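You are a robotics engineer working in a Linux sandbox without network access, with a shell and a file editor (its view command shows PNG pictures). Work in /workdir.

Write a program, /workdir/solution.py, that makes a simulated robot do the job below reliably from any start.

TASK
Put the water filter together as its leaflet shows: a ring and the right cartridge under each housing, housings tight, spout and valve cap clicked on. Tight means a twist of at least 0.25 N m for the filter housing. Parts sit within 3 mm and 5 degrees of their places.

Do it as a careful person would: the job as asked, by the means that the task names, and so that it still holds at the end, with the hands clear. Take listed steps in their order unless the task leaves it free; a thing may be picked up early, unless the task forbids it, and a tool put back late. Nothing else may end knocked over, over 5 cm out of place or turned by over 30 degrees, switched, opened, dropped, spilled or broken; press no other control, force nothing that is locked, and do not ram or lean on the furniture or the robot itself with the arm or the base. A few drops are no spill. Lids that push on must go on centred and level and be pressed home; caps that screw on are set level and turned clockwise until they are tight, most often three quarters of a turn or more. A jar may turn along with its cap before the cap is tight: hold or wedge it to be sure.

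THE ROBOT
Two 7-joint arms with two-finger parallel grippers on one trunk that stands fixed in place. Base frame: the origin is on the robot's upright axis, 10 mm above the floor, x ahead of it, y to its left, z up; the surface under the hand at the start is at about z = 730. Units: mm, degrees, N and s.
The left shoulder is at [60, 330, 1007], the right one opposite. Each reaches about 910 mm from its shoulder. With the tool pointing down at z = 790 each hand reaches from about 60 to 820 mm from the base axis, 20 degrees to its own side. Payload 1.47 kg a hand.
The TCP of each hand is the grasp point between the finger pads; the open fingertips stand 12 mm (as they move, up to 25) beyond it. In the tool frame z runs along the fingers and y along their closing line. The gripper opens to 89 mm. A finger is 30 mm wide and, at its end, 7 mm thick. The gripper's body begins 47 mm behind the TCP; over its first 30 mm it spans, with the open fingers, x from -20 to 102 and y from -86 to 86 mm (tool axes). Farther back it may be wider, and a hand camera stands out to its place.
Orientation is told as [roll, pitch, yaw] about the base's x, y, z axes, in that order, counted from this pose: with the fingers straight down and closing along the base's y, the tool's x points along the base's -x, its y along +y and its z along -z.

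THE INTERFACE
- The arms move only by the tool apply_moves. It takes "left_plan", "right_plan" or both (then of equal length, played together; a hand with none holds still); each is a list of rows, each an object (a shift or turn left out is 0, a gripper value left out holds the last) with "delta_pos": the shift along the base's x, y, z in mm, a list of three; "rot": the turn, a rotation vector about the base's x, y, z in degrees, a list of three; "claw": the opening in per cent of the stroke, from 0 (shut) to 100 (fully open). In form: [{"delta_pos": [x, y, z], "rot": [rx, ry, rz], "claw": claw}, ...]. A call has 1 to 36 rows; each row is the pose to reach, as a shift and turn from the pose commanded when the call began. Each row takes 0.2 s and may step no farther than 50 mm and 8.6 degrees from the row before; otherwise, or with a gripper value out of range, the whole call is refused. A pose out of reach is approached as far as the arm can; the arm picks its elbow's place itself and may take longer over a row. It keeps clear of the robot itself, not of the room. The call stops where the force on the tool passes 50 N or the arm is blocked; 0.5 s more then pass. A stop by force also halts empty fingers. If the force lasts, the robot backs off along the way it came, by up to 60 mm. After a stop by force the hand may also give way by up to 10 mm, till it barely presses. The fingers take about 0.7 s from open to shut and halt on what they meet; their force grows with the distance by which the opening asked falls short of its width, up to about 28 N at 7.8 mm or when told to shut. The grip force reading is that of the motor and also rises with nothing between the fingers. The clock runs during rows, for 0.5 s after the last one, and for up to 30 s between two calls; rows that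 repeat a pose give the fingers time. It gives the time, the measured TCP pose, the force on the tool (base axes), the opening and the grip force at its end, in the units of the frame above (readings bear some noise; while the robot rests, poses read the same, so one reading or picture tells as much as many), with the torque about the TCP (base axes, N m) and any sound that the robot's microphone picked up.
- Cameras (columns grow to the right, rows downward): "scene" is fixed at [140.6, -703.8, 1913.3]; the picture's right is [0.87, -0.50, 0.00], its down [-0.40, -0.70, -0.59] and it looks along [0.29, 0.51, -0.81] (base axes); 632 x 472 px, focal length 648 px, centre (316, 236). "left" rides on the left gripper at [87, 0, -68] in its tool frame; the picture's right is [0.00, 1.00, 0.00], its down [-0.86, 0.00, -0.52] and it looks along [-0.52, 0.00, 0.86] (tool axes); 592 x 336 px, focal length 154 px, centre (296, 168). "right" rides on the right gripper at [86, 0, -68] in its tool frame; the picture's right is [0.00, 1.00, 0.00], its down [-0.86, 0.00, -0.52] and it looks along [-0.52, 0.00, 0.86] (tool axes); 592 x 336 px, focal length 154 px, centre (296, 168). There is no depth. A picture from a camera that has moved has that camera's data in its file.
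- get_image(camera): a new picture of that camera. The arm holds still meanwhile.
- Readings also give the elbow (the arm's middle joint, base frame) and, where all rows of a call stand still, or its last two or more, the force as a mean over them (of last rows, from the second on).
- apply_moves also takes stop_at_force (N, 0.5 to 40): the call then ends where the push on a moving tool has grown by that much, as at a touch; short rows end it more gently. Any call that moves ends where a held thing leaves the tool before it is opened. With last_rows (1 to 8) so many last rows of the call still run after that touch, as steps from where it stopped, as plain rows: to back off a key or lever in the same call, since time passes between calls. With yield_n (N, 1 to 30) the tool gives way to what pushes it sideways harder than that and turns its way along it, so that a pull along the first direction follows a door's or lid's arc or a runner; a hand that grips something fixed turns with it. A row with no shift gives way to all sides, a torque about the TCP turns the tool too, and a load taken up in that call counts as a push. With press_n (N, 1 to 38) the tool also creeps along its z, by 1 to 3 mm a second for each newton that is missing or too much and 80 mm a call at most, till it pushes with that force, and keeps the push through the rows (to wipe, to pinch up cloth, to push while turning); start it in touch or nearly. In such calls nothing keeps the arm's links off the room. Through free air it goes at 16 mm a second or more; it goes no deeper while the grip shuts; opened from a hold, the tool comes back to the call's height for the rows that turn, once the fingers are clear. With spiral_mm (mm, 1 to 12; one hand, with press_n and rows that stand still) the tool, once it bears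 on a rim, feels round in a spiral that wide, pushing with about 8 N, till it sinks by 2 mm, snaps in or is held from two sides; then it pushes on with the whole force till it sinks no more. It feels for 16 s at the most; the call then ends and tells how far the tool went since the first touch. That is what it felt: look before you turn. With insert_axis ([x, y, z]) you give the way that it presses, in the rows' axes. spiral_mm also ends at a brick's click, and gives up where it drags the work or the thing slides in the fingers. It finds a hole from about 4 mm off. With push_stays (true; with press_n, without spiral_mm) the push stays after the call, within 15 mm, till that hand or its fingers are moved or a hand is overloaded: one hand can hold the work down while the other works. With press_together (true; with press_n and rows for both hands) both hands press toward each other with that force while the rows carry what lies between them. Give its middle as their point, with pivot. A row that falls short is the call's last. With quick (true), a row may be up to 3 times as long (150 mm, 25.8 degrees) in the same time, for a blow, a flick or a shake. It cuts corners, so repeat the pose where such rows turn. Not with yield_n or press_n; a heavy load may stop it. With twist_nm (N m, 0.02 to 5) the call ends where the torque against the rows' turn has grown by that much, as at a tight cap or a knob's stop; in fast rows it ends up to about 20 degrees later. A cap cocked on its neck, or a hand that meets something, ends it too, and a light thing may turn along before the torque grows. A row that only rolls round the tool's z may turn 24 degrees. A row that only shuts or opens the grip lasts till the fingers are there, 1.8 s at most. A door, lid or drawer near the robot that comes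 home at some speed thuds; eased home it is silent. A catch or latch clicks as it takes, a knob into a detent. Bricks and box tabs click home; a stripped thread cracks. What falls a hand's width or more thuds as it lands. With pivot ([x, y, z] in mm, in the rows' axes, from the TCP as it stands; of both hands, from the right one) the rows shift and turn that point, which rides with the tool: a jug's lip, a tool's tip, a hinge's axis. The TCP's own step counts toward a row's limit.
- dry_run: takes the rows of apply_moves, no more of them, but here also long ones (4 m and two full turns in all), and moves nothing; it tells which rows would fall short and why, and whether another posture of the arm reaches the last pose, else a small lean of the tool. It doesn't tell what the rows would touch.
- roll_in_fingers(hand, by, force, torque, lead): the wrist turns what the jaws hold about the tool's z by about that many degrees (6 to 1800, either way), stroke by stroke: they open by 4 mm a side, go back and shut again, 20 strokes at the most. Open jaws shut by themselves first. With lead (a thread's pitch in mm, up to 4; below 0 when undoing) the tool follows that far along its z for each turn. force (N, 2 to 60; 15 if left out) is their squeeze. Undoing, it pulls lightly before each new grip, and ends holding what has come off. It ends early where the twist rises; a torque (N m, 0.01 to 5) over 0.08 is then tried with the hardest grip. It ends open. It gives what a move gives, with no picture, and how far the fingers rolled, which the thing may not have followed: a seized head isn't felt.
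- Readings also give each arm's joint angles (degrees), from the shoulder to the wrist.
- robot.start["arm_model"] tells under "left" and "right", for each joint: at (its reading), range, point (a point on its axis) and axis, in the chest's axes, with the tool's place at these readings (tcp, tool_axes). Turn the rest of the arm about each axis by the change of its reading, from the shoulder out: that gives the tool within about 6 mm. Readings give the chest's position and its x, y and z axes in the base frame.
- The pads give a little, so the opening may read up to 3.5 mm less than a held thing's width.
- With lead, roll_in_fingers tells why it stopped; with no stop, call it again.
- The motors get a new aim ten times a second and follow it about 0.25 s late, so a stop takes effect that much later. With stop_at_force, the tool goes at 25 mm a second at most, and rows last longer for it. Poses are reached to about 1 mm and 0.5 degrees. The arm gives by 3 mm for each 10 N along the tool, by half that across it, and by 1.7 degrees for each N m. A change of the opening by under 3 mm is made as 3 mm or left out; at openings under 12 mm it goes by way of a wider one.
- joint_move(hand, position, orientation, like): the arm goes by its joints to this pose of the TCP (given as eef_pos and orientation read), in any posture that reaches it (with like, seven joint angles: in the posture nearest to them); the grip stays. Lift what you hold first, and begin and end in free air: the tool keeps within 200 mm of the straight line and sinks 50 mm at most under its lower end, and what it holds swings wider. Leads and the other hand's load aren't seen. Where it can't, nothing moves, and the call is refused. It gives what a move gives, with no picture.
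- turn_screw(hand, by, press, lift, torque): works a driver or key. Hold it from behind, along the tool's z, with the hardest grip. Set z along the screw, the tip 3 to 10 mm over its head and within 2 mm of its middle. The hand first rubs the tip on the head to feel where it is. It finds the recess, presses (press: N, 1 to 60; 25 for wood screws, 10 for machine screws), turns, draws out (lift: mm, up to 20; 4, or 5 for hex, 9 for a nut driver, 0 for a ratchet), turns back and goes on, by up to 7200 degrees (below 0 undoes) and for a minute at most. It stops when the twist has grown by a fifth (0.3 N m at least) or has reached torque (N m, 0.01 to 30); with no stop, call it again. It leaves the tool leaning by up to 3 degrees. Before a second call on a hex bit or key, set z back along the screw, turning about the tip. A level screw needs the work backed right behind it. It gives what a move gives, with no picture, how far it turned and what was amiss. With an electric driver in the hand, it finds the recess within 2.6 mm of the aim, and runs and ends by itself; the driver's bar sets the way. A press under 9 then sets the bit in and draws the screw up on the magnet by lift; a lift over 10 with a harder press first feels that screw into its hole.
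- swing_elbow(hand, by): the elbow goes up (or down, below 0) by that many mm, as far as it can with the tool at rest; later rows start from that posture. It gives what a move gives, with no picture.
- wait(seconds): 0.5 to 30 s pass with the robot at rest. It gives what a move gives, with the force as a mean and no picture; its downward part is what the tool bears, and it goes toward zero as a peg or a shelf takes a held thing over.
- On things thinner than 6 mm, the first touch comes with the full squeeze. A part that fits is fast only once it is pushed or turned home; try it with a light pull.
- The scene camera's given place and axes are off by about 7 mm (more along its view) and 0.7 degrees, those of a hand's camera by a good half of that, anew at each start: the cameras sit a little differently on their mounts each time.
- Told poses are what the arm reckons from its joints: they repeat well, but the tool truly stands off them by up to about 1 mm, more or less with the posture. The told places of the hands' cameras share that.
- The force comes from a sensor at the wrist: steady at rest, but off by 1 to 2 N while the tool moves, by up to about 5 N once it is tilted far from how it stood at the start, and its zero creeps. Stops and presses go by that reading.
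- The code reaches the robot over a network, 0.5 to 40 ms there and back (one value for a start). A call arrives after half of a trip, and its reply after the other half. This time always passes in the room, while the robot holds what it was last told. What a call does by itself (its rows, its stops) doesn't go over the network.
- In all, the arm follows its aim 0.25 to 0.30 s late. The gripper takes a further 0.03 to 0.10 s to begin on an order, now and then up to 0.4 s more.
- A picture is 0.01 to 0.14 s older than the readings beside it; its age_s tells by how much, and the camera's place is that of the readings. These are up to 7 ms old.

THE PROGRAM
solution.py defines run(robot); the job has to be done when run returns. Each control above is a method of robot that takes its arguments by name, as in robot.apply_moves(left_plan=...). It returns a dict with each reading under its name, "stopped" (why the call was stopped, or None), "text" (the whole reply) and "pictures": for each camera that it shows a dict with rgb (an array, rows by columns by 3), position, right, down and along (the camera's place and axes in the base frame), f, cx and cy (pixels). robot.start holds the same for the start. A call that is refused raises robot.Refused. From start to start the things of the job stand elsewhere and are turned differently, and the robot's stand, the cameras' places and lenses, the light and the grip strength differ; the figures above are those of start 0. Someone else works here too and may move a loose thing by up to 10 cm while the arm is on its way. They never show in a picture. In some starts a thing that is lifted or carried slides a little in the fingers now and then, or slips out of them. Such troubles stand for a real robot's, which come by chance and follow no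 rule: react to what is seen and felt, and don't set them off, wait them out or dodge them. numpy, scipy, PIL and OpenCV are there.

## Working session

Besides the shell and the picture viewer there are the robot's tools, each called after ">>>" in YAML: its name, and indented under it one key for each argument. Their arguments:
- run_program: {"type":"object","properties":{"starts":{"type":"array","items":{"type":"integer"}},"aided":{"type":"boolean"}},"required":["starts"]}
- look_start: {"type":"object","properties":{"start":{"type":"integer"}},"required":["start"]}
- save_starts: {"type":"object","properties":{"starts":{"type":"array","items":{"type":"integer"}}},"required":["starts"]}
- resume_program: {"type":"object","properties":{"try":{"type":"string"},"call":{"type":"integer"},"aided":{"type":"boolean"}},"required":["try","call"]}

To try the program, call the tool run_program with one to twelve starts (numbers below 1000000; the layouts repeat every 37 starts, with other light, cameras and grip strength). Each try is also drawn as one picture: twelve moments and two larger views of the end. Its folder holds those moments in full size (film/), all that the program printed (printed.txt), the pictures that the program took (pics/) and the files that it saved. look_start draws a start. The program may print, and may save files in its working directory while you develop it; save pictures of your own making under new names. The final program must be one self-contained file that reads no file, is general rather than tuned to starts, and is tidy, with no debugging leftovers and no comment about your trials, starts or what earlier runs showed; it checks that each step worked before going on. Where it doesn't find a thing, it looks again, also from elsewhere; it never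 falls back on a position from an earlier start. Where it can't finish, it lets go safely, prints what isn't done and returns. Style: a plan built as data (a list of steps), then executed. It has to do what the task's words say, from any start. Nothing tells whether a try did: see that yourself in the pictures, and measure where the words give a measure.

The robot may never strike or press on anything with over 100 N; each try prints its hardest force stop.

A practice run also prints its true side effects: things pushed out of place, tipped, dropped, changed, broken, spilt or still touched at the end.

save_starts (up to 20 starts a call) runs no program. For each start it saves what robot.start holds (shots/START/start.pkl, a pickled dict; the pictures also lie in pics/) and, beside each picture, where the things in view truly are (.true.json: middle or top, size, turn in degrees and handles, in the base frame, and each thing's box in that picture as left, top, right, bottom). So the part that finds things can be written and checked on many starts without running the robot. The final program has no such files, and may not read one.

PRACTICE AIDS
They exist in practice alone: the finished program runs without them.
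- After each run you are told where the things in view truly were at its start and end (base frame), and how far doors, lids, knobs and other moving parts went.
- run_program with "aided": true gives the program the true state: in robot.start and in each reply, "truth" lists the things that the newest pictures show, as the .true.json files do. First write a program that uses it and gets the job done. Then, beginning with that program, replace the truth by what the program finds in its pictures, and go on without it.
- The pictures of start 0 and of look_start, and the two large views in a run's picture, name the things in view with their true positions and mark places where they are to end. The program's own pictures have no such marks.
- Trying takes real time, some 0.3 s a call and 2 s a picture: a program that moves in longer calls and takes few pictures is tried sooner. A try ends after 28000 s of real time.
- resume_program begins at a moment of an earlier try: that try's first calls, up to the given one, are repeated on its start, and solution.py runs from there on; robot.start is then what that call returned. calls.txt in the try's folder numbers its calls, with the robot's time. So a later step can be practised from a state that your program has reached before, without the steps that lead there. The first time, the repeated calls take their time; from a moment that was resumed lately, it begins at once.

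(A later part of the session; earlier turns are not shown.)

>>> run_program:
  starts: [42,43,45,47,49,51,53,55,57,58,63]
  aided: true

```text
start 42: the program ran to its end; ended at 672 s after 294 calls; force stops 0; side effects: none; picture: runs/025_start42/film.png
truly, at the start (base frame, mm): filter base middle [542.0, -66.0, 777.0], turned 51.0 degrees; cotton cartridge middle [553.0, 209.0, 803.0], turned -86.0 degrees; carbon cartridge middle [618.0, 209.0, 803.0], turned -1.0 degrees; ceramic cartridge middle [439.0, 199.0, 803.0], turned 92.0 degrees; sealing ring middle [498.0, -308.0, 767.0], turned -86.0 degrees; sealing ring middle [588.0, -302.0, 767.0], turned -86.0 degrees; sealing ring middle [678.0, -296.0, 767.0], turned -86.0 degrees; filter housing middle [457.0, 288.0, 805.0], turned -86.0 degrees; filter housing middle [547.0, 294.0, 805.0], turned -86.0 degrees; filter housing middle [637.0, 300.0, 805.0], turned -86.0 degrees; swan-neck spout middle [646.0, -383.0, 835.0], turned -176.0 degrees; valve cap middle [457.0, -396.0, 767.0], turned 138.0 degrees; cartridge board middle [550.0, 254.0, 753.0], turned -86.0 degrees; seal board middle [590.0, -342.0, 763.0], turned -86.0 degrees
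truly, at the end (base frame, mm): filter base middle [543.0, -66.0, 777.0], turned 50.0 degrees; cotton cartridge middle [466.0, -157.0, 827.0], turned -86.0 degrees; carbon cartridge middle [521.0, -92.0, 827.0], turned -32.0 degrees; ceramic cartridge middle [575.0, -27.0, 827.0], turned 149.0 degrees; sealing ring middle [576.0, -27.0, 783.0], turned -77.0 degrees; filter housing middle [576.0, -27.0, 833.0], turned -97.0 degrees; filter housing middle [521.0, -92.0, 833.0], turned -94.0 degrees; filter housing middle [466.0, -157.0, 833.0], turned -143.0 degrees; swan-neck spout middle [633.0, 81.0, 860.0], turned 49.0 degrees; valve cap middle [649.0, 20.0, 794.0], turned -65.0 degrees; seal board middle [589.0, -341.0, 763.0], turned -86.0 degrees; cartridge board middle [550.0, 254.0, 753.0], turned -86.0 degrees; peg middle [637.0, 568.0, 790.0], turned -86.0 degrees; thumb nut middle [651.0, 514.0, 765.0], turned -86.0 degrees; peg middle [700.0, 572.0, 790.0], turned -86.0 degrees

start 43: the program ran to its end; ended at 798 s after 344 calls; force stops 0; side effects: none; picture: runs/025_start43/film.png
truly, at the start (base frame, mm): filter base middle [596.0, -218.0, 769.0], turned -30.0 degrees; cotton cartridge middle [692.0, 105.0, 795.0], turned -100.0 degrees; carbon cartridge middle [776.0, 70.0, 795.0], turned -144.0 degrees; ceramic cartridge middle [582.0, 103.0, 795.0], turned 9.0 degrees; sealing ring middle [474.0, -372.0, 759.0], turned -105.0 degrees; sealing ring middle [561.0, -395.0, 759.0], turned -105.0 degrees; sealing ring middle [647.0, -418.0, 759.0], turned -105.0 degrees; filter housing middle [617.0, 204.0, 797.0], turned -100.0 degrees; filter housing middle [706.0, 189.0, 797.0], turned -100.0 degrees; filter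 housing middle [795.0, 174.0, 797.0], turned -100.0 degrees; swan-neck spout middle [590.0, -491.0, 827.0], turned 165.0 degrees; valve cap middle [393.0, -369.0, 751.0], turned -161.0 degrees; seal board middle [550.0, -434.0, 755.0], turned -105.0 degrees
truly, at the end (base frame, mm): filter base middle [594.0, -216.0, 769.0], turned -33.0 degrees; cotton cartridge middle [494.0, -151.0, 819.0], turned -85.0 degrees; carbon cartridge middle [566.0, -197.0, 819.0], turned 179.0 degrees; ceramic cartridge middle [636.0, -243.0, 819.0], turned -24.0 degrees; sealing ring middle [636.0, -243.0, 775.0], turned 73.0 degrees; sealing ring middle [566.0, -197.0, 775.0], turned -88.0 degrees; sealing ring middle [494.0, -150.0, 775.0], turned -91.0 degrees; filter housing middle [494.0, -151.0, 825.0], turned -144.0 degrees; filter housing middle [637.0, -243.0, 825.0], turned -49.0 degrees; filter housing middle [565.0, -197.0, 825.0], turned -141.0 degrees; swan-neck spout middle [751.0, -286.0, 852.0], turned -33.0 degrees; valve cap middle [692.0, -310.0, 786.0], turned -152.0 degrees; seal board middle [549.0, -434.0, 755.0], turned -105.0 degrees
ring on collar 3: the part has slipped out

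start 45: the program ran to its end; ended at 664 s after 264 calls; force stops 0; side effects: none; picture: runs/025_start45/film.png
truly, at the start (base frame, mm): filter base middle [593.0, -68.0, 776.0], turned 159.0 degrees; cotton cartridge middle [578.0, 192.0, 802.0], turned -87.0 degrees; carbon cartridge middle [646.0, 198.0, 802.0], turned 178.0 degrees; ceramic cartridge middle [502.0, 163.0, 802.0], turned 122.0 degrees; sealing ring middle [533.0, -327.0, 766.0], turned -86.0 degrees; sealing ring middle [623.0, -321.0, 766.0], turned -86.0 degrees; sealing ring middle [713.0, -315.0, 766.0], turned -86.0 degrees; filter housing middle [484.0, 272.0, 804.0], turned -87.0 degrees; filter housing middle [574.0, 277.0, 804.0], turned -87.0 degrees; filter housing middle [664.0, 282.0, 804.0], turned -87.0 degrees; swan-neck spout middle [681.0, -403.0, 834.0], turned -176.0 degrees; valve cap middle [522.0, -466.0, 762.0], turned -94.0 degrees; peg middle [673.0, 544.0, 789.0], turned -86.0 degrees
truly, at the end (base frame, mm): filter base middle [590.0, -68.0, 776.0], turned 157.0 degrees; cotton cartridge middle [700.0, -114.0, 826.0], turned -151.0 degrees; carbon cartridge middle [622.0, -82.0, 826.0], turned -153.0 degrees; ceramic cartridge middle [544.0, -49.0, 826.0], turned 97.0 degrees; sealing ring middle [701.0, -114.0, 782.0], turned -59.0 degrees; sealing ring middle [543.0, -49.0, 782.0], turned -53.0 degrees; filter housing middle [700.0, -114.0, 832.0], turned -173.0 degrees; filter housing middle [543.0, -49.0, 832.0], turned -143.0 degrees; filter housing middle [622.0, -81.0, 832.0], turned -129.0 degrees; swan-neck spout middle [423.0, -27.0, 859.0], turned 158.0 degrees; valve cap middle [477.0, 7.0, 793.0], turned 9.0 degrees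; seal board middle [625.0, -361.0, 762.0], turned -86.0 degrees; peg middle [673.0, 544.0, 789.0], turned -86.0 degrees; cartridge board middle [576.0, 237.0, 752.0], turned -87.0 degrees; thumb nut middle [687.0, 491.0, 764.0], turned -86.0 degrees

start 47: the program ran to its end; ended at 711 s after 313 calls; force stops 0; side effects: none; picture: runs/025_start47/film.png
truly, at the start (base frame, mm): filter base middle [623.0, -137.0, 777.0], turned 60.0 degrees; cotton cartridge middle [653.0, 122.0, 803.0], turned -66.0 degrees; carbon cartridge middle [746.0, 106.0, 803.0], turned -116.0 degrees; ceramic cartridge middle [573.0, 112.0, 803.0], turned -33.0 degrees; sealing ring middle [601.0, -441.0, 767.0], turned -82.0 degrees; sealing ring middle [691.0, -429.0, 767.0], turned -82.0 degrees; sealing ring middle [780.0, -417.0, 767.0], turned -82.0 degrees; filter housing middle [545.0, 200.0, 805.0], turned -88.0 degrees; filter housing middle [635.0, 204.0, 805.0], turned -88.0 degrees; filter housing middle [725.0, 208.0, 805.0], turned -88.0 degrees; swan-neck spout middle [754.0, -506.0, 835.0], turned -172.0 degrees; valve cap middle [501.0, -449.0, 759.0], turned 58.0 degrees; peg middle [738.0, 473.0, 790.0], turned -89.0 degrees; peg middle [800.0, 474.0, 790.0], turned -89.0 degrees; thumb nut middle [749.0, 419.0, 765.0], turned -89.0 degrees
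truly, at the end (base frame, mm): filter base middle [622.0, -136.0, 777.0], turned 60.0 degrees; cotton cartridge middle [563.0, -240.0, 827.0], turned -37.0 degrees; carbon cartridge middle [605.0, -165.0, 827.0], turned -176.0 degrees; ceramic cartridge middle [648.0, -93.0, 827.0], turned 11.0 degrees; sealing ring middle [647.0, -93.0, 783.0], turned 68.0 degrees; filter housing middle [562.0, -239.0, 833.0], turned -125.0 degrees; filter housing middle [605.0, -166.0, 833.0], turned -20.0 degrees; filter housing middle [647.0, -92.0, 833.0], turned 176.0 degrees; swan-neck spout middle [685.0, 24.0, 859.0], turned 59.0 degrees; valve cap middle [711.0, -33.0, 794.0], turned 165.0 degrees; seal board middle [696.0, -468.0, 763.0], turned -83.0 degrees; peg middle [738.0, 473.0, 790.0], turned -89.0 degrees

start 49: the program ran to its end; ended at 702 s after 301 calls; force stops 0; side effects: none; picture: runs/025_start49/film.png
truly, at the start (base frame, mm): filter base middle [588.0, -115.0, 771.0], turned 72.0 degrees; cotton cartridge middle [627.0, 101.0, 797.0], turned -4.0 degrees; carbon cartridge middle [736.0, 121.0, 797.0], turned -91.0 degrees; ceramic cartridge middle [524.0, 134.0, 797.0], turned 168.0 degrees; sealing ring middle [546.0, -380.0, 761.0], turned -91.0 degrees; sealing ring middle [636.0, -382.0, 761.0], turned -91.0 degrees; sealing ring middle [726.0, -384.0, 761.0], turned -91.0 degrees; filter housing middle [558.0, 210.0, 799.0], turned -91.0 degrees; filter housing middle [648.0, 208.0, 799.0], turned -91.0 degrees; filter housing middle [738.0, 206.0, 799.0], turned -91.0 degrees; swan-neck spout middle [687.0, -468.0, 829.0], turned 179.0 degrees; valve cap middle [466.0, -381.0, 753.0], turned 179.0 degrees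; cartridge board middle [647.0, 168.0, 747.0], turned -91.0 degrees; seal board middle [635.0, -422.0, 757.0], turned -91.0 degrees
truly, at the end (base frame, mm): filter base middle [587.0, -114.0, 771.0], turned 71.0 degrees; cotton cartridge middle [548.0, -227.0, 821.0], turned 9.0 degrees; carbon cartridge middle [576.0, -146.0, 821.0], turned -92.0 degrees; ceramic cartridge middle [604.0, -65.0, 821.0], turned 106.0 degrees; sealing ring middle [549.0, -226.0, 777.0], turned -74.0 degrees; sealing ring middle [604.0, -66.0, 777.0], turned -68.0 degrees; filter housing middle [576.0, -146.0, 827.0], turned -66.0 degrees; filter housing middle [604.0, -66.0, 827.0], turned -142.0 degrees; filter housing middle [548.0, -226.0, 827.0], turned -96.0 degrees; swan-neck spout middle [620.0, 55.0, 854.0], turned 68.0 degrees; valve cap middle [656.0, 4.0, 788.0], turned -167.0 degrees; seal board middle [635.0, -419.0, 757.0], turned -91.0 degrees

start 51: the program ran to its end; ended at 808 s after 347 calls; force stops 0; side effects: none; picture: runs/025_start51/film.png
truly, at the start (base frame, mm): filter base middle [500.0, -118.0, 767.0], turned 173.0 degrees; cotton cartridge middle [582.0, 80.0, 793.0], turned 81.0 degrees; carbon cartridge middle [646.0, 82.0, 793.0], turned -95.0 degrees; ceramic cartridge middle [373.0, 101.0, 785.0], turned 15.0 degrees; sealing ring middle [417.0, -433.0, 757.0], turned -104.0 degrees; sealing ring middle [505.0, -454.0, 757.0], turned -104.0 degrees; sealing ring middle [592.0, -476.0, 757.0], turned -104.0 degrees; filter housing middle [437.0, 186.0, 774.0], turned 174.0 degrees; filter housing middle [564.0, 175.0, 795.0], turned -95.0 degrees; filter housing middle [654.0, 167.0, 795.0], turned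 -95.0 degrees; swan-neck spout middle [535.0, -549.0, 825.0], turned 166.0 degrees; valve cap middle [366.0, -517.0, 757.0], turned 6.0 degrees; cartridge board middle [561.0, 135.0, 743.0], turned -95.0 degrees; seal board middle [495.0, -493.0, 753.0], turned -104.0 degrees
truly, at the end (base frame, mm): filter base middle [500.0, -118.0, 767.0], turned 174.0 degrees; cotton cartridge middle [618.0, -131.0, 817.0], turned 66.0 degrees; carbon cartridge middle [534.0, -122.0, 817.0], turned -65.0 degrees; ceramic cartridge middle [449.0, -113.0, 817.0], turned -15.0 degrees; filter housing middle [449.0, -113.0, 823.0], turned 51.0 degrees; filter housing middle [618.0, -131.0, 823.0], turned -132.0 degrees; filter housing middle [533.0, -122.0, 823.0], turned -98.0 degrees; swan-neck spout middle [328.0, -125.0, 850.0], turned 173.0 degrees; valve cap middle [369.0, -78.0, 784.0], turned 94.0 degrees; seal board middle [493.0, -486.0, 753.0], turned -107.0 degrees; peg middle [672.0, 417.0, 780.0], turned -96.0 degrees; thumb nut middle [676.0, 363.0, 755.0], turned -96.0 degrees; peg middle [734.0, 411.0, 780.0], turned -96.0 degrees
ring on collar 3: the fingers missed the sealing ring
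ring on collar 3: the sealing ring has slipped out

start 53: the program ran to its end; ended at 656 s after 267 calls; force stops 0; side effects: none; picture: runs/025_start53/film.png
truly, at the start (base frame, mm): filter base middle [566.0, -58.0, 769.0], turned 95.0 degrees; cotton cartridge middle [543.0, 177.0, 795.0], turned -39.0 degrees; carbon cartridge middle [638.0, 180.0, 795.0], turned -2.0 degrees; ceramic cartridge middle [377.0, 181.0, 787.0], turned 28.0 degrees; sealing ring middle [434.0, -324.0, 759.0], turned -95.0 degrees; sealing ring middle [524.0, -332.0, 759.0], turned -95.0 degrees; sealing ring middle [613.0, -340.0, 759.0], turned -95.0 degrees; filter housing middle [471.0, 283.0, 797.0], turned -93.0 degrees; filter housing middle [561.0, 278.0, 797.0], turned -93.0 degrees; filter housing middle [651.0, 273.0, 797.0], turned -93.0 degrees; swan-neck spout middle [569.0, -421.0, 826.0], turned 175.0 degrees; valve cap middle [391.0, -447.0, 758.0], turned 153.0 degrees; seal board middle [520.0, -372.0, 755.0], turned -95.0 degrees; cartridge board middle [559.0, 238.0, 745.0], turned -93.0 degrees
truly, at the end (base frame, mm): filter base middle [565.0, -58.0, 769.0], turned 95.0 degrees; cotton cartridge middle [576.0, -176.0, 819.0], turned -54.0 degrees; carbon cartridge middle [569.0, -91.0, 819.0], turned -3.0 degrees; ceramic cartridge middle [561.0, -7.0, 819.0], turned 28.0 degrees; sealing ring middle [561.0, -7.0, 775.0], turned -18.0 degrees; sealing ring middle [576.0, -176.0, 775.0], turned -82.0 degrees; filter housing middle [561.0, -7.0, 825.0], turned -139.0 degrees; filter housing middle [568.0, -91.0, 825.0], turned 171.0 degrees; filter housing middle [575.0, -176.0, 825.0], turned 170.0 degrees; swan-neck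 spout middle [525.0, 110.0, 851.0], turned 94.0 degrees; valve cap middle [579.0, 78.0, 785.0], turned -147.0 degrees; seal board middle [520.0, -370.0, 755.0], turned -95.0 degrees; cartridge board middle [559.0, 238.0, 745.0], turned -93.0 degrees; peg middle [679.0, 542.0, 782.0], turned -93.0 degrees; thumb nut middle [687.0, 488.0, 756.0], turned -93.0 degrees

start 55: the program ran to its end; ended at 736 s after 336 calls; force stops 0; side effects: none; picture: runs/025_start55/film.png
truly, at the start (base frame, mm): filter base middle [632.0, 6.0, 767.0], turned -31.0 degrees; cotton cartridge middle [652.0, 203.0, 793.0], turned 103.0 degrees; carbon cartridge middle [756.0, 215.0, 793.0], turned -93.0 degrees; ceramic cartridge middle [493.0, 210.0, 785.0], turned -175.0 degrees; sealing ring middle [545.0, -298.0, 757.0], turned -96.0 degrees; sealing ring middle [635.0, -307.0, 757.0], turned -96.0 degrees; sealing ring middle [724.0, -317.0, 757.0], turned -96.0 degrees; filter housing middle [580.0, 308.0, 795.0], turned -93.0 degrees; filter housing middle [670.0, 304.0, 795.0], turned -93.0 degrees; filter housing middle [760.0, 300.0, 795.0], turned -93.0 degrees; swan-neck spout middle [678.0, -397.0, 825.0], turned 174.0 degrees; valve cap middle [458.0, -336.0, 749.0], turned 102.0 degrees; seal board middle [631.0, -347.0, 753.0], turned -96.0 degrees; cartridge board middle [668.0, 264.0, 743.0], turned -93.0 degrees
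truly, at the end (base frame, mm): filter base middle [633.0, 7.0, 767.0], turned -31.0 degrees; cotton cartridge middle [531.0, 69.0, 817.0], turned 87.0 degrees; carbon cartridge middle [604.0, 25.0, 817.0], turned -77.0 degrees; ceramic cartridge middle [677.0, -19.0, 817.0], turned -116.0 degrees; sealing ring middle [677.0, -19.0, 773.0], turned -54.0 degrees; sealing ring middle [532.0, 69.0, 773.0], turned -52.0 degrees; sealing ring middle [604.0, 25.0, 773.0], turned -49.0 degrees; filter housing middle [531.0, 69.0, 823.0], turned -129.0 degrees; filter housing middle [604.0, 25.0, 823.0], turned -132.0 degrees; filter housing middle [676.0, -19.0, 823.0], turned -159.0 degrees; swan-neck spout middle [792.0, -58.0, 850.0], turned -30.0 degrees; valve cap middle [734.0, -84.0, 784.0], turned -1.0 degrees; seal board middle [628.0, -346.0, 753.0], turned -96.0 degrees
valve cap clicked on: the part has slipped out

start 57: the program ran to its end; ended at 745 s after 313 calls; force stops 0; side effects: none; picture: runs/025_start57/film.png
truly, at the start (base frame, mm): filter base middle [614.0, -103.0, 772.0], turned 41.0 degrees; cotton cartridge middle [700.0, 138.0, 798.0], turned 83.0 degrees; carbon cartridge middle [797.0, 138.0, 798.0], turned -97.0 degrees; ceramic cartridge middle [530.0, 197.0, 790.0], turned 5.0 degrees; sealing ring middle [505.0, -333.0, 762.0], turned -102.0 degrees; sealing ring middle [593.0, -351.0, 762.0], turned -102.0 degrees; sealing ring middle [681.0, -369.0, 762.0], turned -102.0 degrees; filter housing middle [628.0, 244.0, 800.0], turned -97.0 degrees; filter housing middle [718.0, 233.0, 800.0], turned -97.0 degrees; filter housing middle [807.0, 222.0, 800.0], turned -97.0 degrees; swan-neck spout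 middle [627.0, -445.0, 830.0], turned 168.0 degrees; valve cap middle [448.0, -393.0, 762.0], turned -13.0 degrees; seal board middle [585.0, -391.0, 758.0], turned -102.0 degrees; cartridge board middle [713.0, 194.0, 748.0], turned -97.0 degrees
truly, at the end (base frame, mm): filter base middle [612.0, -103.0, 772.0], turned 41.0 degrees; cotton cartridge middle [522.0, -180.0, 822.0], turned 82.0 degrees; carbon cartridge middle [586.0, -125.0, 822.0], turned 142.0 degrees; ceramic cartridge middle [650.0, -69.0, 822.0], turned -55.0 degrees; sealing ring middle [651.0, -70.0, 778.0], turned -72.0 degrees; filter housing middle [650.0, -69.0, 828.0], turned -25.0 degrees; filter housing middle [522.0, -181.0, 828.0], turned -136.0 degrees; filter housing middle [586.0, -125.0, 828.0], turned -91.0 degrees; swan-neck spout middle [723.0, 29.0, 855.0], turned 42.0 degrees; valve cap middle [730.0, -34.0, 789.0], turned 76.0 degrees; seal board middle [583.0, -390.0, 758.0], turned -102.0 degrees

start 58: the program ran to its end; ended at 807 s after 341 calls; force stops 0; side effects: none; picture: runs/025_start58/film.png
truly, at the start (base frame, mm): filter base middle [481.0, -139.0, 774.0], turned 51.0 degrees; cotton cartridge middle [553.0, 98.0, 800.0], turned -101.0 degrees; carbon cartridge middle [641.0, 81.0, 800.0], turned -101.0 degrees; ceramic cartridge middle [460.0, 92.0, 800.0], turned -33.0 degrees; sealing ring middle [370.0, -381.0, 764.0], turned -101.0 degrees; sealing ring middle [458.0, -398.0, 764.0], turned -101.0 degrees; sealing ring middle [547.0, -415.0, 764.0], turned -101.0 degrees; filter housing middle [480.0, 199.0, 802.0], turned -101.0 degrees; filter housing middle [569.0, 182.0, 802.0], turned -101.0 degrees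; filter housing middle [657.0, 165.0, 802.0], turned -101.0 degrees; swan-neck spout middle [494.0, -491.0, 832.0], turned 169.0 degrees; valve cap middle [311.0, -446.0, 764.0], turned 114.0 degrees; seal board middle [451.0, -437.0, 760.0], turned -101.0 degrees; filter leaflet middle [824.0, -224.0, 879.0], turned -98.0 degrees
truly, at the end (base frame, mm): filter base middle [474.0, -138.0, 774.0], turned 48.0 degrees; cotton cartridge middle [395.0, -227.0, 824.0], turned -131.0 degrees; carbon cartridge middle [452.0, -164.0, 824.0], turned -58.0 degrees; ceramic cartridge middle [508.0, -100.0, 824.0], turned -50.0 degrees; sealing ring middle [395.0, -227.0, 780.0], turned -72.0 degrees; filter housing middle [394.0, -227.0, 830.0], turned -145.0 degrees; filter housing middle [451.0, -164.0, 830.0], turned -98.0 degrees; filter housing middle [508.0, -101.0, 830.0], turned -92.0 degrees; swan-neck spout middle [569.0, 5.0, 857.0], turned 47.0 degrees; valve cap middle [583.0, -56.0, 791.0], turned -80.0 degrees; seal board middle [450.0, -437.0, 760.0], turned -101.0 degrees; peg middle [723.0, 427.0, 787.0], turned -101.0 degrees
ring on collar 3: the part has slipped out
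ring on collar 3: the sealing ring has slipped out

start 63: the program ran to its end; ended at 643 s after 262 calls; force stops 0; side effects: none; picture: runs/025_start63/film.png
truly, at the start (base frame, mm): filter base middle [466.0, 139.0, 759.0], turned -29.0 degrees; cotton cartridge middle [447.0, 352.0, 785.0], turned -83.0 degrees; carbon cartridge middle [536.0, 364.0, 785.0], turned -83.0 degrees; ceramic cartridge middle [343.0, 334.0, 785.0], turned 42.0 degrees; sealing ring middle [413.0, -161.0, 749.0], turned -83.0 degrees; sealing ring middle [502.0, -150.0, 749.0], turned -83.0 degrees; sealing ring middle [592.0, -139.0, 749.0], turned -83.0 degrees; filter housing middle [347.0, 426.0, 787.0], turned -83.0 degrees; filter housing middle [436.0, 437.0, 787.0], turned -83.0 degrees; filter housing middle [526.0, 448.0, 787.0], turned -83.0 degrees; swan-neck spout middle [565.0, -228.0, 816.0], turned -173.0 degrees; valve cap middle [429.0, -308.0, 740.0], turned -81.0 degrees; seal board middle [507.0, -190.0, 745.0], turned -83.0 degrees; cartridge board middle [441.0, 397.0, 735.0], turned -83.0 degrees; filter leaflet middle [748.0, 223.0, 863.0], turned -84.0 degrees
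truly, at the end (base frame, mm): filter base middle [464.0, 142.0, 759.0], turned -28.0 degrees; cotton cartridge middle [359.0, 197.0, 809.0], turned -82.0 degrees; carbon cartridge middle [434.0, 158.0, 809.0], turned -157.0 degrees; ceramic cartridge middle [510.0, 118.0, 809.0], turned -17.0 degrees; sealing ring middle [359.0, 197.0, 765.0], turned -84.0 degrees; sealing ring middle [434.0, 158.0, 765.0], turned -56.0 degrees; sealing ring middle [510.0, 119.0, 765.0], turned -126.0 degrees; filter housing middle [510.0, 118.0, 815.0], turned -137.0 degrees; filter housing middle [434.0, 158.0, 815.0], turned -137.0 degrees; filter housing middle [359.0, 197.0, 815.0], turned -135.0 degrees; swan-neck spout middle [627.0, 86.0, 841.0], turned -28.0 degrees; valve cap middle [571.0, 57.0, 775.0], turned -81.0 degrees; cartridge board middle [441.0, 397.0, 735.0], turned -83.0 degrees; thumb nut middle [520.0, 664.0, 746.0], turned -83.0 degrees; peg middle [503.0, 716.0, 772.0], turned -83.0 degrees; seal board middle [507.0, -190.0, 745.0], turned -83.0 degrees
```

```bash
cd /workdir && ls && cat build.sh && wc -l src/*.py && ls -d */ | head -50
```

```text
build.sh
cal9.pkl
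data.py
dev
draw.py
e1.py
e2.py
e3.py
ed.py
ev.sh
geo1.py
layouts.txt
lg.sh
lib.py
mont.py
pics
runs
shots
solution.py
src
src_v1
start0
t_b2.py
t_b3.py
t_cal.py
t_cap.py
t_close.py
t_col.py
t_dims.py
t_drop.py
t_elb.py
t_fb.py
t_fore.py
t_h.py
t_hand.py
t_ly.py
t_moves.py
t_parts.py
t_plan.py
t_post.py
t_rail.py
t_ring.py
t_show.py
t_sp.py
t_sp2.py
t_sp3.py
t_stock.py
t_sv.py
t_sy.py
t_syn.py
t_tr.py
t_wb.py
t_x.py
t_yaw.py
tr.py
v
#!/bin/bash
cd /workdir
if [ "$1" = final ]; then cat src/*.py > solution.py; else (cat src/*.py dev/log.py; echo "ONLY=${1:-None}"; cat dev/wrap.py; [ -n "$2" ] && cat dev/$2.py) > solution.py; fi
python -c "exec(open('solution.py').read())" && wc -l solution.py
   126 src/10_head.py
   251 src/20_arm.py
   341 src/30_view.py
   182 src/40_parts.py
   239 src/50_bench.py
   331 src/60_plan.py
   568 src/70_job.py
  2038 total
dev/
pics/
runs/
shots/
src/
src_v1/
start0/
v/
```

```bash
cd /workdir && cat src/10_head.py src/20_arm.py
```

```text
"""Assemble the three-stage water filter as its leaflet shows.

The hand cameras are calibrated on the outlines of the filter base and the two boards, and every
part is located by fitting its outline.  PLAN lists the leaflet's steps.  Each step is a loop of
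look, carry, fasten and check, so a part that lies down, is out of one hand's reach, has been
moved or has slipped is simply taken up again from where it is seen.

Units: mm, degrees, N and N m, in the robot's base frame unless a name says otherwise.
"""
from collections import namedtuple
from copy import copy
from functools import cache, cached_property
from itertools import product

import cv2
import numpy as np
from scipy import ndimage
from scipy.optimize import least_squares
from scipy.spatial.transform import Rotation


class Trouble(Exception):
    """An action did not work out."""


class Lost(Trouble):
    """The bench is no longer as it was last seen."""


class Balked(Trouble):
    """An arm could not go where it was sent."""


# ---------------------------------------------------------------- geometry

UP = np.array([0.0, 0.0, 1.0])


def unit(v):
    return v / np.maximum(np.linalg.norm(v, axis=-1, keepdims=True), 1e-9)


def wrap(angle):
    return (angle + 180.0) % 360.0 - 180.0


def bearing(v):
    return np.degrees(np.arctan2(v[..., 1], v[..., 0]))


def toward(angle):
    """The level unit vector(s) with that bearing."""
    a = np.radians(angle)
    return np.array([np.cos(a), np.sin(a), 0 * a]).T


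def rotation(vector):
    return Rotation.from_rotvec(np.asarray(vector, float), degrees=True).as_matrix()


def flat_distance(a, b):
    return np.linalg.norm((a - b)[..., :2], axis=-1)


def ramp(x, zero, one):
    return np.clip((x - zero) / (one - zero), 0.0, 1.0)


class Frame(namedtuple("Frame", "at axes")):
    """A rigid pose: its origin, and its axes as columns."""

    @staticmethod
    def upright(at, yaw=0.0):
        return Frame(np.asarray(at, float), rotation(UP * yaw))

    def out(self, points):
        return np.asarray(points, float) @ self.axes.T + self.at

    def into(self, points):
        return (points - self.at) @ self.axes

    def carrying(self, local):
        return Frame(self.out(local.at), self.axes @ local.axes)

    def seen_from(self, other):
        return Frame(other.into(self.at), np.linalg.solve(other.axes, self.axes))

    def nudged(self, change):
        """Shifted by change[:3] and turned about its origin by change[3:]."""
        return Frame(self.at + change[:3], rotation(change[3:]) @ self.axes)

    def shifted(self, shift):
        return Frame(self.at + shift, self.axes)

    @property
    def axis(self):
        return self.axes[:, 2]

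    @property
    def yaw(self):
        return float(bearing(self.axes[:, 0]))

    @property
    def tilt(self):
        return float(np.degrees(np.arccos(np.clip(self.axes[2, 2], -1, 1))))


class Pose(namedtuple("Pose", "at turn lean")):
    """A tool pose whose closing line is level.

    turn is the bearing of the camera's side; a positive lean points the fingers to that side.
    """

    @property
    def frame(self):
        side, a = toward(self.turn), np.radians(self.lean)
        x, z = side * np.cos(a) + UP * np.sin(a), side * np.sin(a) - UP * np.cos(a)
        return Frame(self.at, np.column_stack([x, toward(self.turn - 90.0), z]))

    def shifted(self, shift):
        return Pose(self.at + shift, self.turn, self.lean)

    def at_height(self, z):
        return self.shifted(UP * (z - self.at[2]))


# ---------------------------------------------------------------- the arms

FULL_GAP = 88.8
LOOK_DOWN = 31.0            # the lean at which a hand's camera looks straight down
CAMERA = np.array([86.5, 0.0, -68.0])
UPPER_ARM, FOREARM, WRIST_OFFSET, TOOL_LENGTH = 297.6, 351.1, 76.0, 247.0
FOREARM_CRANK = 12.75       # the angle between the forearm's axis and the line from elbow to wrist
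MAX_ROWS = 36

# The arm's bearing, the wrist's room outward and inward, the wrist's two angles, and the forearm's two ends.
Posture = namedtuple("Posture", "heading far near bend roll wrist elbow")


def tip_length(gap):
    """How far the fingertips stand beyond the TCP: they swing on 55 mm links."""
    return np.sqrt(55.0 ** 2 - (gap / 2 - 8.9) ** 2) - 30.0


def hand_boxes(gap):
    """The hand as boxes (x, y and z ranges) in the tool frame; the fingers come first."""
    half, tip = gap / 2, tip_length(gap)
    finger = [((-15, 15), (half, half + 8), (tip - 18, tip)),
              ((-15, 15), (half, half + 14), (tip - 38, tip - 18)),
              ((-15, 15), (half + 2, half + 24), (tip - 52, tip - 38)),
              ((-15, 15), (half / 2 + 8, half + 38), (-85, tip - 52))]
    boxes = [(x, sorted(side * np.array(y)), z) for x, y, z in finger for side in (1, -1)]
    knuckles = 68 + 0.4 * half
    return np.array(boxes + [((-22, 22), (-50, 50), (-75, -46)),
                             ((-15, 15), (half / 2 + 20, knuckles), (-85, -40)),
                             ((-15, 15), (-knuckles, -half / 2 - 20), (-85, -40)),
                             ((-60, 38), (-25, 25), (-125, -73)),
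                             ((-38, 38), (-52, 52), (-150, -75)),
                             ((-42, 42), (-60, 60), (-180, -150)),
                             ((-50, 50), (-55, 55), (-290, -180)),
                             ((68, 103), (-14, 14), (-90, -48))], float)


def box_corners(boxes):
    return boxes[:, range(3), list(product((0, 1), repeat=3))]


class Arm:
    """One arm with its gripper and camera."""

    def __init__(self, link, name):
        self.link, self.name = link, name
        self.side = 1.0 if name == "left" else -1.0
        start = link.robot.start
        chest = Frame(np.array(start["chest position"]), np.array(start["chest axes"]).T)
        self.shoulder = chest.out(start["arm_model"][name]["point"][0])
        self.mount = np.zeros(6)    # the camera's error of place and turn, in its own axes
        self.casts = []             # the bench's hue in each of its pictures
        self.idle = np.zeros(3)     # the force that was last read in free air
        self.balked = []            # the poses that it has failed to get to
        self.parked = True

    def read(self, what):
        return np.array(self.link.last[f"{self.name}_{what}"], float)

    @property
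    def gap(self):
        return float(self.read("finger_gap"))

    @property
    def push(self):
        return self.read("force") - self.idle

    @property
    def has_leant(self):
        return "leant on" in self.link.last["text"]

    @property
    def frame(self):
        turned = Rotation.from_euler("xyz", self.read("orientation"), degrees=True).as_matrix()
        return Frame(self.read("eef_pos"), turned @ np.diag([-1.0, 1.0, -1.0]))

    @property
    def pose(self):
        at, axes = self.frame
        return Pose(at, float(bearing(axes[:, 1])) + 90.0,
                    float(np.degrees(np.arctan2(axes[2, 0], -axes[2, 2]))))

    def posture(self, pose):
        """How the arm stands at a pose when its elbow is up."""
        x, y, along = pose.frame.axes.T
        hub = pose.at - TOOL_LENGTH * along - self.shoulder
        forearm = toward(bearing(hub))
        for _ in range(3):
            offset = unit(forearm - along * (forearm @ along))
            wrist = hub - WRIST_OFFSET * offset
            span, outward = np.linalg.norm(wrist), toward(bearing(wrist))
            cosine = (FOREARM ** 2 + span ** 2 - UPPER_ARM ** 2) / (2 * FOREARM * span)
            slope = np.arcsin(wrist[2] / span) - np.arccos(np.clip(cosine, -1, 1))
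            rise = slope - np.radians(FOREARM_CRANK)
            bend = 90 + np.degrees(rise - np.arctan2(along @ outward, -along[2]))
            if bend > 5:
                forearm = outward * np.cos(rise) + UP * np.sin(rise)
        elbow = wrist - FOREARM * (outward * np.cos(slope) + UP * np.sin(slope))
        return Posture(bearing(wrist), UPPER_ARM + FOREARM - span, wrist @ outward - 140, bend,
                       np.degrees(np.arctan2(offset @ y, offset @ x)), self.shoulder + wrist, self.shoulder + elbow)

    def slack(self, pose):
        """How far a pose is within the arm's reach and the wrist's range, and clear of the other arm."""
        _, far, near, bend, roll, *_ = self.posture(pose)
        ends = pose.frame.out([(0, 0, 0), (0, 0, -TOOL_LENGTH)])
        apart = ((ends - self.park_pose().at * [1, -1, 1]) @ toward(60.0 * self.side)).min()
        return min(far - 6, near, 2 * (bend - 18), 155 - bend, 0.7 * (155 - abs(roll)), apart - 230)

    def eased(self, pose):
        """A pose close by that neither stretches the arm out nor straightens the wrist."""
        for _ in range(40):
            heading, far, near, bend, *_ = self.posture(pose)
            if (bend < 15 or near < -20) and abs(pose.lean) > 2:
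                pose = pose._replace(lean=pose.lean - 2 * np.sign(pose.lean))
            elif far < 4:
                pose = pose.shifted(-4 * toward(heading))
            else:
                break
        return pose

    def park_pose(self):
        at = self.shoulder + [310.0, 110.0 * self.side, 30.0]
        return Pose(at, 0.0, LOOK_DOWN - 6)

    def untangle(self):
        """Go up and to the parking place, with the elbow up and the wrist in the middle of its range."""
        pose = self.park_pose()
        if flat_distance(self.pose.at, pose.at) > 20:
            self.play(self.rows_to([self.eased(self.pose.at_height(pose.at[2] + 40))], 42.0, 7.5))
        angles = Rotation.from_matrix(pose.frame.axes @ np.diag([-1.0, 1.0, -1.0]))
        swing = -self.side * float(self.posture(pose).heading)
        self.link.call("joint_move", hand=self.name, position=pose.at.tolist(),
                       orientation=angles.as_euler("xyz", degrees=True).tolist(),
                       like=[swing, -35, 0, 125, 0, 60, swing])

    def raise_elbow(self, allowed_sag):
        sag = float(self.posture(self.pose).elbow[2] - self.read("elbow")[2])
        if sag > allowed_sag:
            self.link.call("swing_elbow", hand=self.name, by=sag - allowed_sag / 5)

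    def balk(self, pose, how):
        self.balked.append(pose)
        raise Balked(f"the {self.name} arm {how}")

    def misgivings(self, pose):
        """How often the arm has failed to get to a pose like this one."""
        return sum(flat_distance(pose.at, other.at) < 100 and abs(wrap(pose.turn - other.turn)) < 25
                   and abs(pose.lean - other.lean) < 15 for other in self.balked)

    def turn_between(self, start, end):
        """The turn from one pose to another that does not cross the end of the wrist's range."""
        before, after = self.posture(start), self.posture(end)
        rough = after.heading + after.roll - before.heading - before.roll
        return rough + wrap(end.turn - start.turn - rough)

    def rows_to(self, poses, step, turn_step):
        origin, last = self.frame, self.pose
        askew = Rotation.from_matrix(last.frame.axes @ origin.axes.T).as_rotvec(degrees=True)
        count = int((np.linalg.norm(askew) + 6) // 7)
        rows = [{"rot": (askew * (i + 1) / count).tolist()} for i in range(count)]
        for pose in poses:
            shift, turn, lean = pose.at - last.at, self.turn_between(last, pose), pose.lean - last.lean
            size = max(np.linalg.norm(shift) / step, np.hypot(turn, lean) / turn_step)
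            shares = list(np.arange(1, np.ceil(size) + 1) / max(np.ceil(size), 1)) or [1.0]
            if size > 1:
                shares.insert(-1, 1 - 0.25 / len(shares))
            for s in shares:
                at, axes = Pose(last.at + s * shift, last.turn + s * turn, last.lean + s * lean).frame
                spin = Rotation.from_matrix(axes @ origin.axes.T).as_rotvec(degrees=True)
                rows.append({"delta_pos": (at - origin.at).tolist(), "rot": spin.tolist()})
            last = pose
        return rows

    def play(self, rows, **options):
        """Run rows of any number; tells whether something stopped them."""
        shift, turn = np.zeros(3), Rotation.identity()
        for i in range(0, len(rows), MAX_ROWS):
            plan = []
            for row in rows[i:i + MAX_ROWS]:
                at = np.array(row.get("delta_pos", np.zeros(3)))
                spin = Rotation.from_rotvec(row.get("rot", np.zeros(3)), degrees=True)
                plan.append({**row, "delta_pos": (at - shift).tolist(),
                             "rot": (spin * turn.inv()).as_rotvec(degrees=True).tolist()})
            if self.link.call("apply_moves", **{f"{self.name}_plan": plan}, **options)["stopped"]:
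                return True
            shift, turn = at, spin
        return False

    def move(self, *poses, gap=None, step=42.0):
        """Move through free air."""
        for way in (poses, poses[-1:]):
            rows = self.rows_to(way, step, 7.5)
            rows.append(dict(rows[-1]))
            if gap is not None:
                rows[0]["claw"] = min(100.0, 100.0 * gap / FULL_GAP)
            stopped = self.play(rows) or self.has_leant or np.linalg.norm(self.push) > 7.5
            miss = np.linalg.norm(self.frame.at - poses[-1].at)
            if stopped or miss < 3:
                break
        if stopped and "left the tool" in self.link.last["text"]:
            raise Trouble("the part has slipped out")
        if stopped or miss > 8:
            self.balk(poses[-1], "was stopped on its way" if stopped else "fell short")
        self.idle = self.read("force")

    def jog(self, shift):
        """A short, straight move that may begin or end in touch."""
        count = int(np.linalg.norm(shift) // 10) + 1
        return self.play([{"delta_pos": (shift * min(i / count, 1)).tolist()} for i in range(1, count + 2)])

    def bear_down(self, force, give=1.0):
        """Take one step toward pushing down with that force, giving way to the side; tells whether it is reached."""
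        excess = (self.push - force * UP) * [give, give, 1]
        return np.linalg.norm(excess) < 2.5 or self.jog(np.clip(excess * [0.2, 0.2, 0.45], -2.5, 8))

    def relax(self):
        for _ in range(10):
            if self.bear_down(0):
                return

    def feel_to(self, pose, force, step=5.0):
        """Move slowly; tells whether the hand met that force on the way."""
        met = self.play(self.rows_to([pose], step, 4.0), stop_at_force=force)
        if self.has_leant:
            self.balk(pose, "has touched something")
        return met

    def picture(self):
        return View(self, self.link.call("get_image", camera=self.name)["pictures"][self.name])

    def set_gap(self, gap):
        claw = float(np.clip(100.0 * gap / FULL_GAP, 0, 100))
        self.link.call("apply_moves", **{f"{self.name}_plan": [{"claw": claw}]})


class Link:
    """The way to the robot; it keeps the last readings and what has been heard."""

    def __init__(self, robot):
        self.robot, self.last, self.heard = robot, robot.start, ""

    def call(self, control, **arguments):
        try:
            reply = getattr(self.robot, control)(**arguments)
        except self.robot.Refused as refusal:
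            raise Trouble(f"{control} was refused: {refusal}") from refusal
        self.last = {**self.last, **reply}
        self.heard += " ".join(line for line in reply["text"].splitlines() if line.startswith("heard"))
        return reply
```

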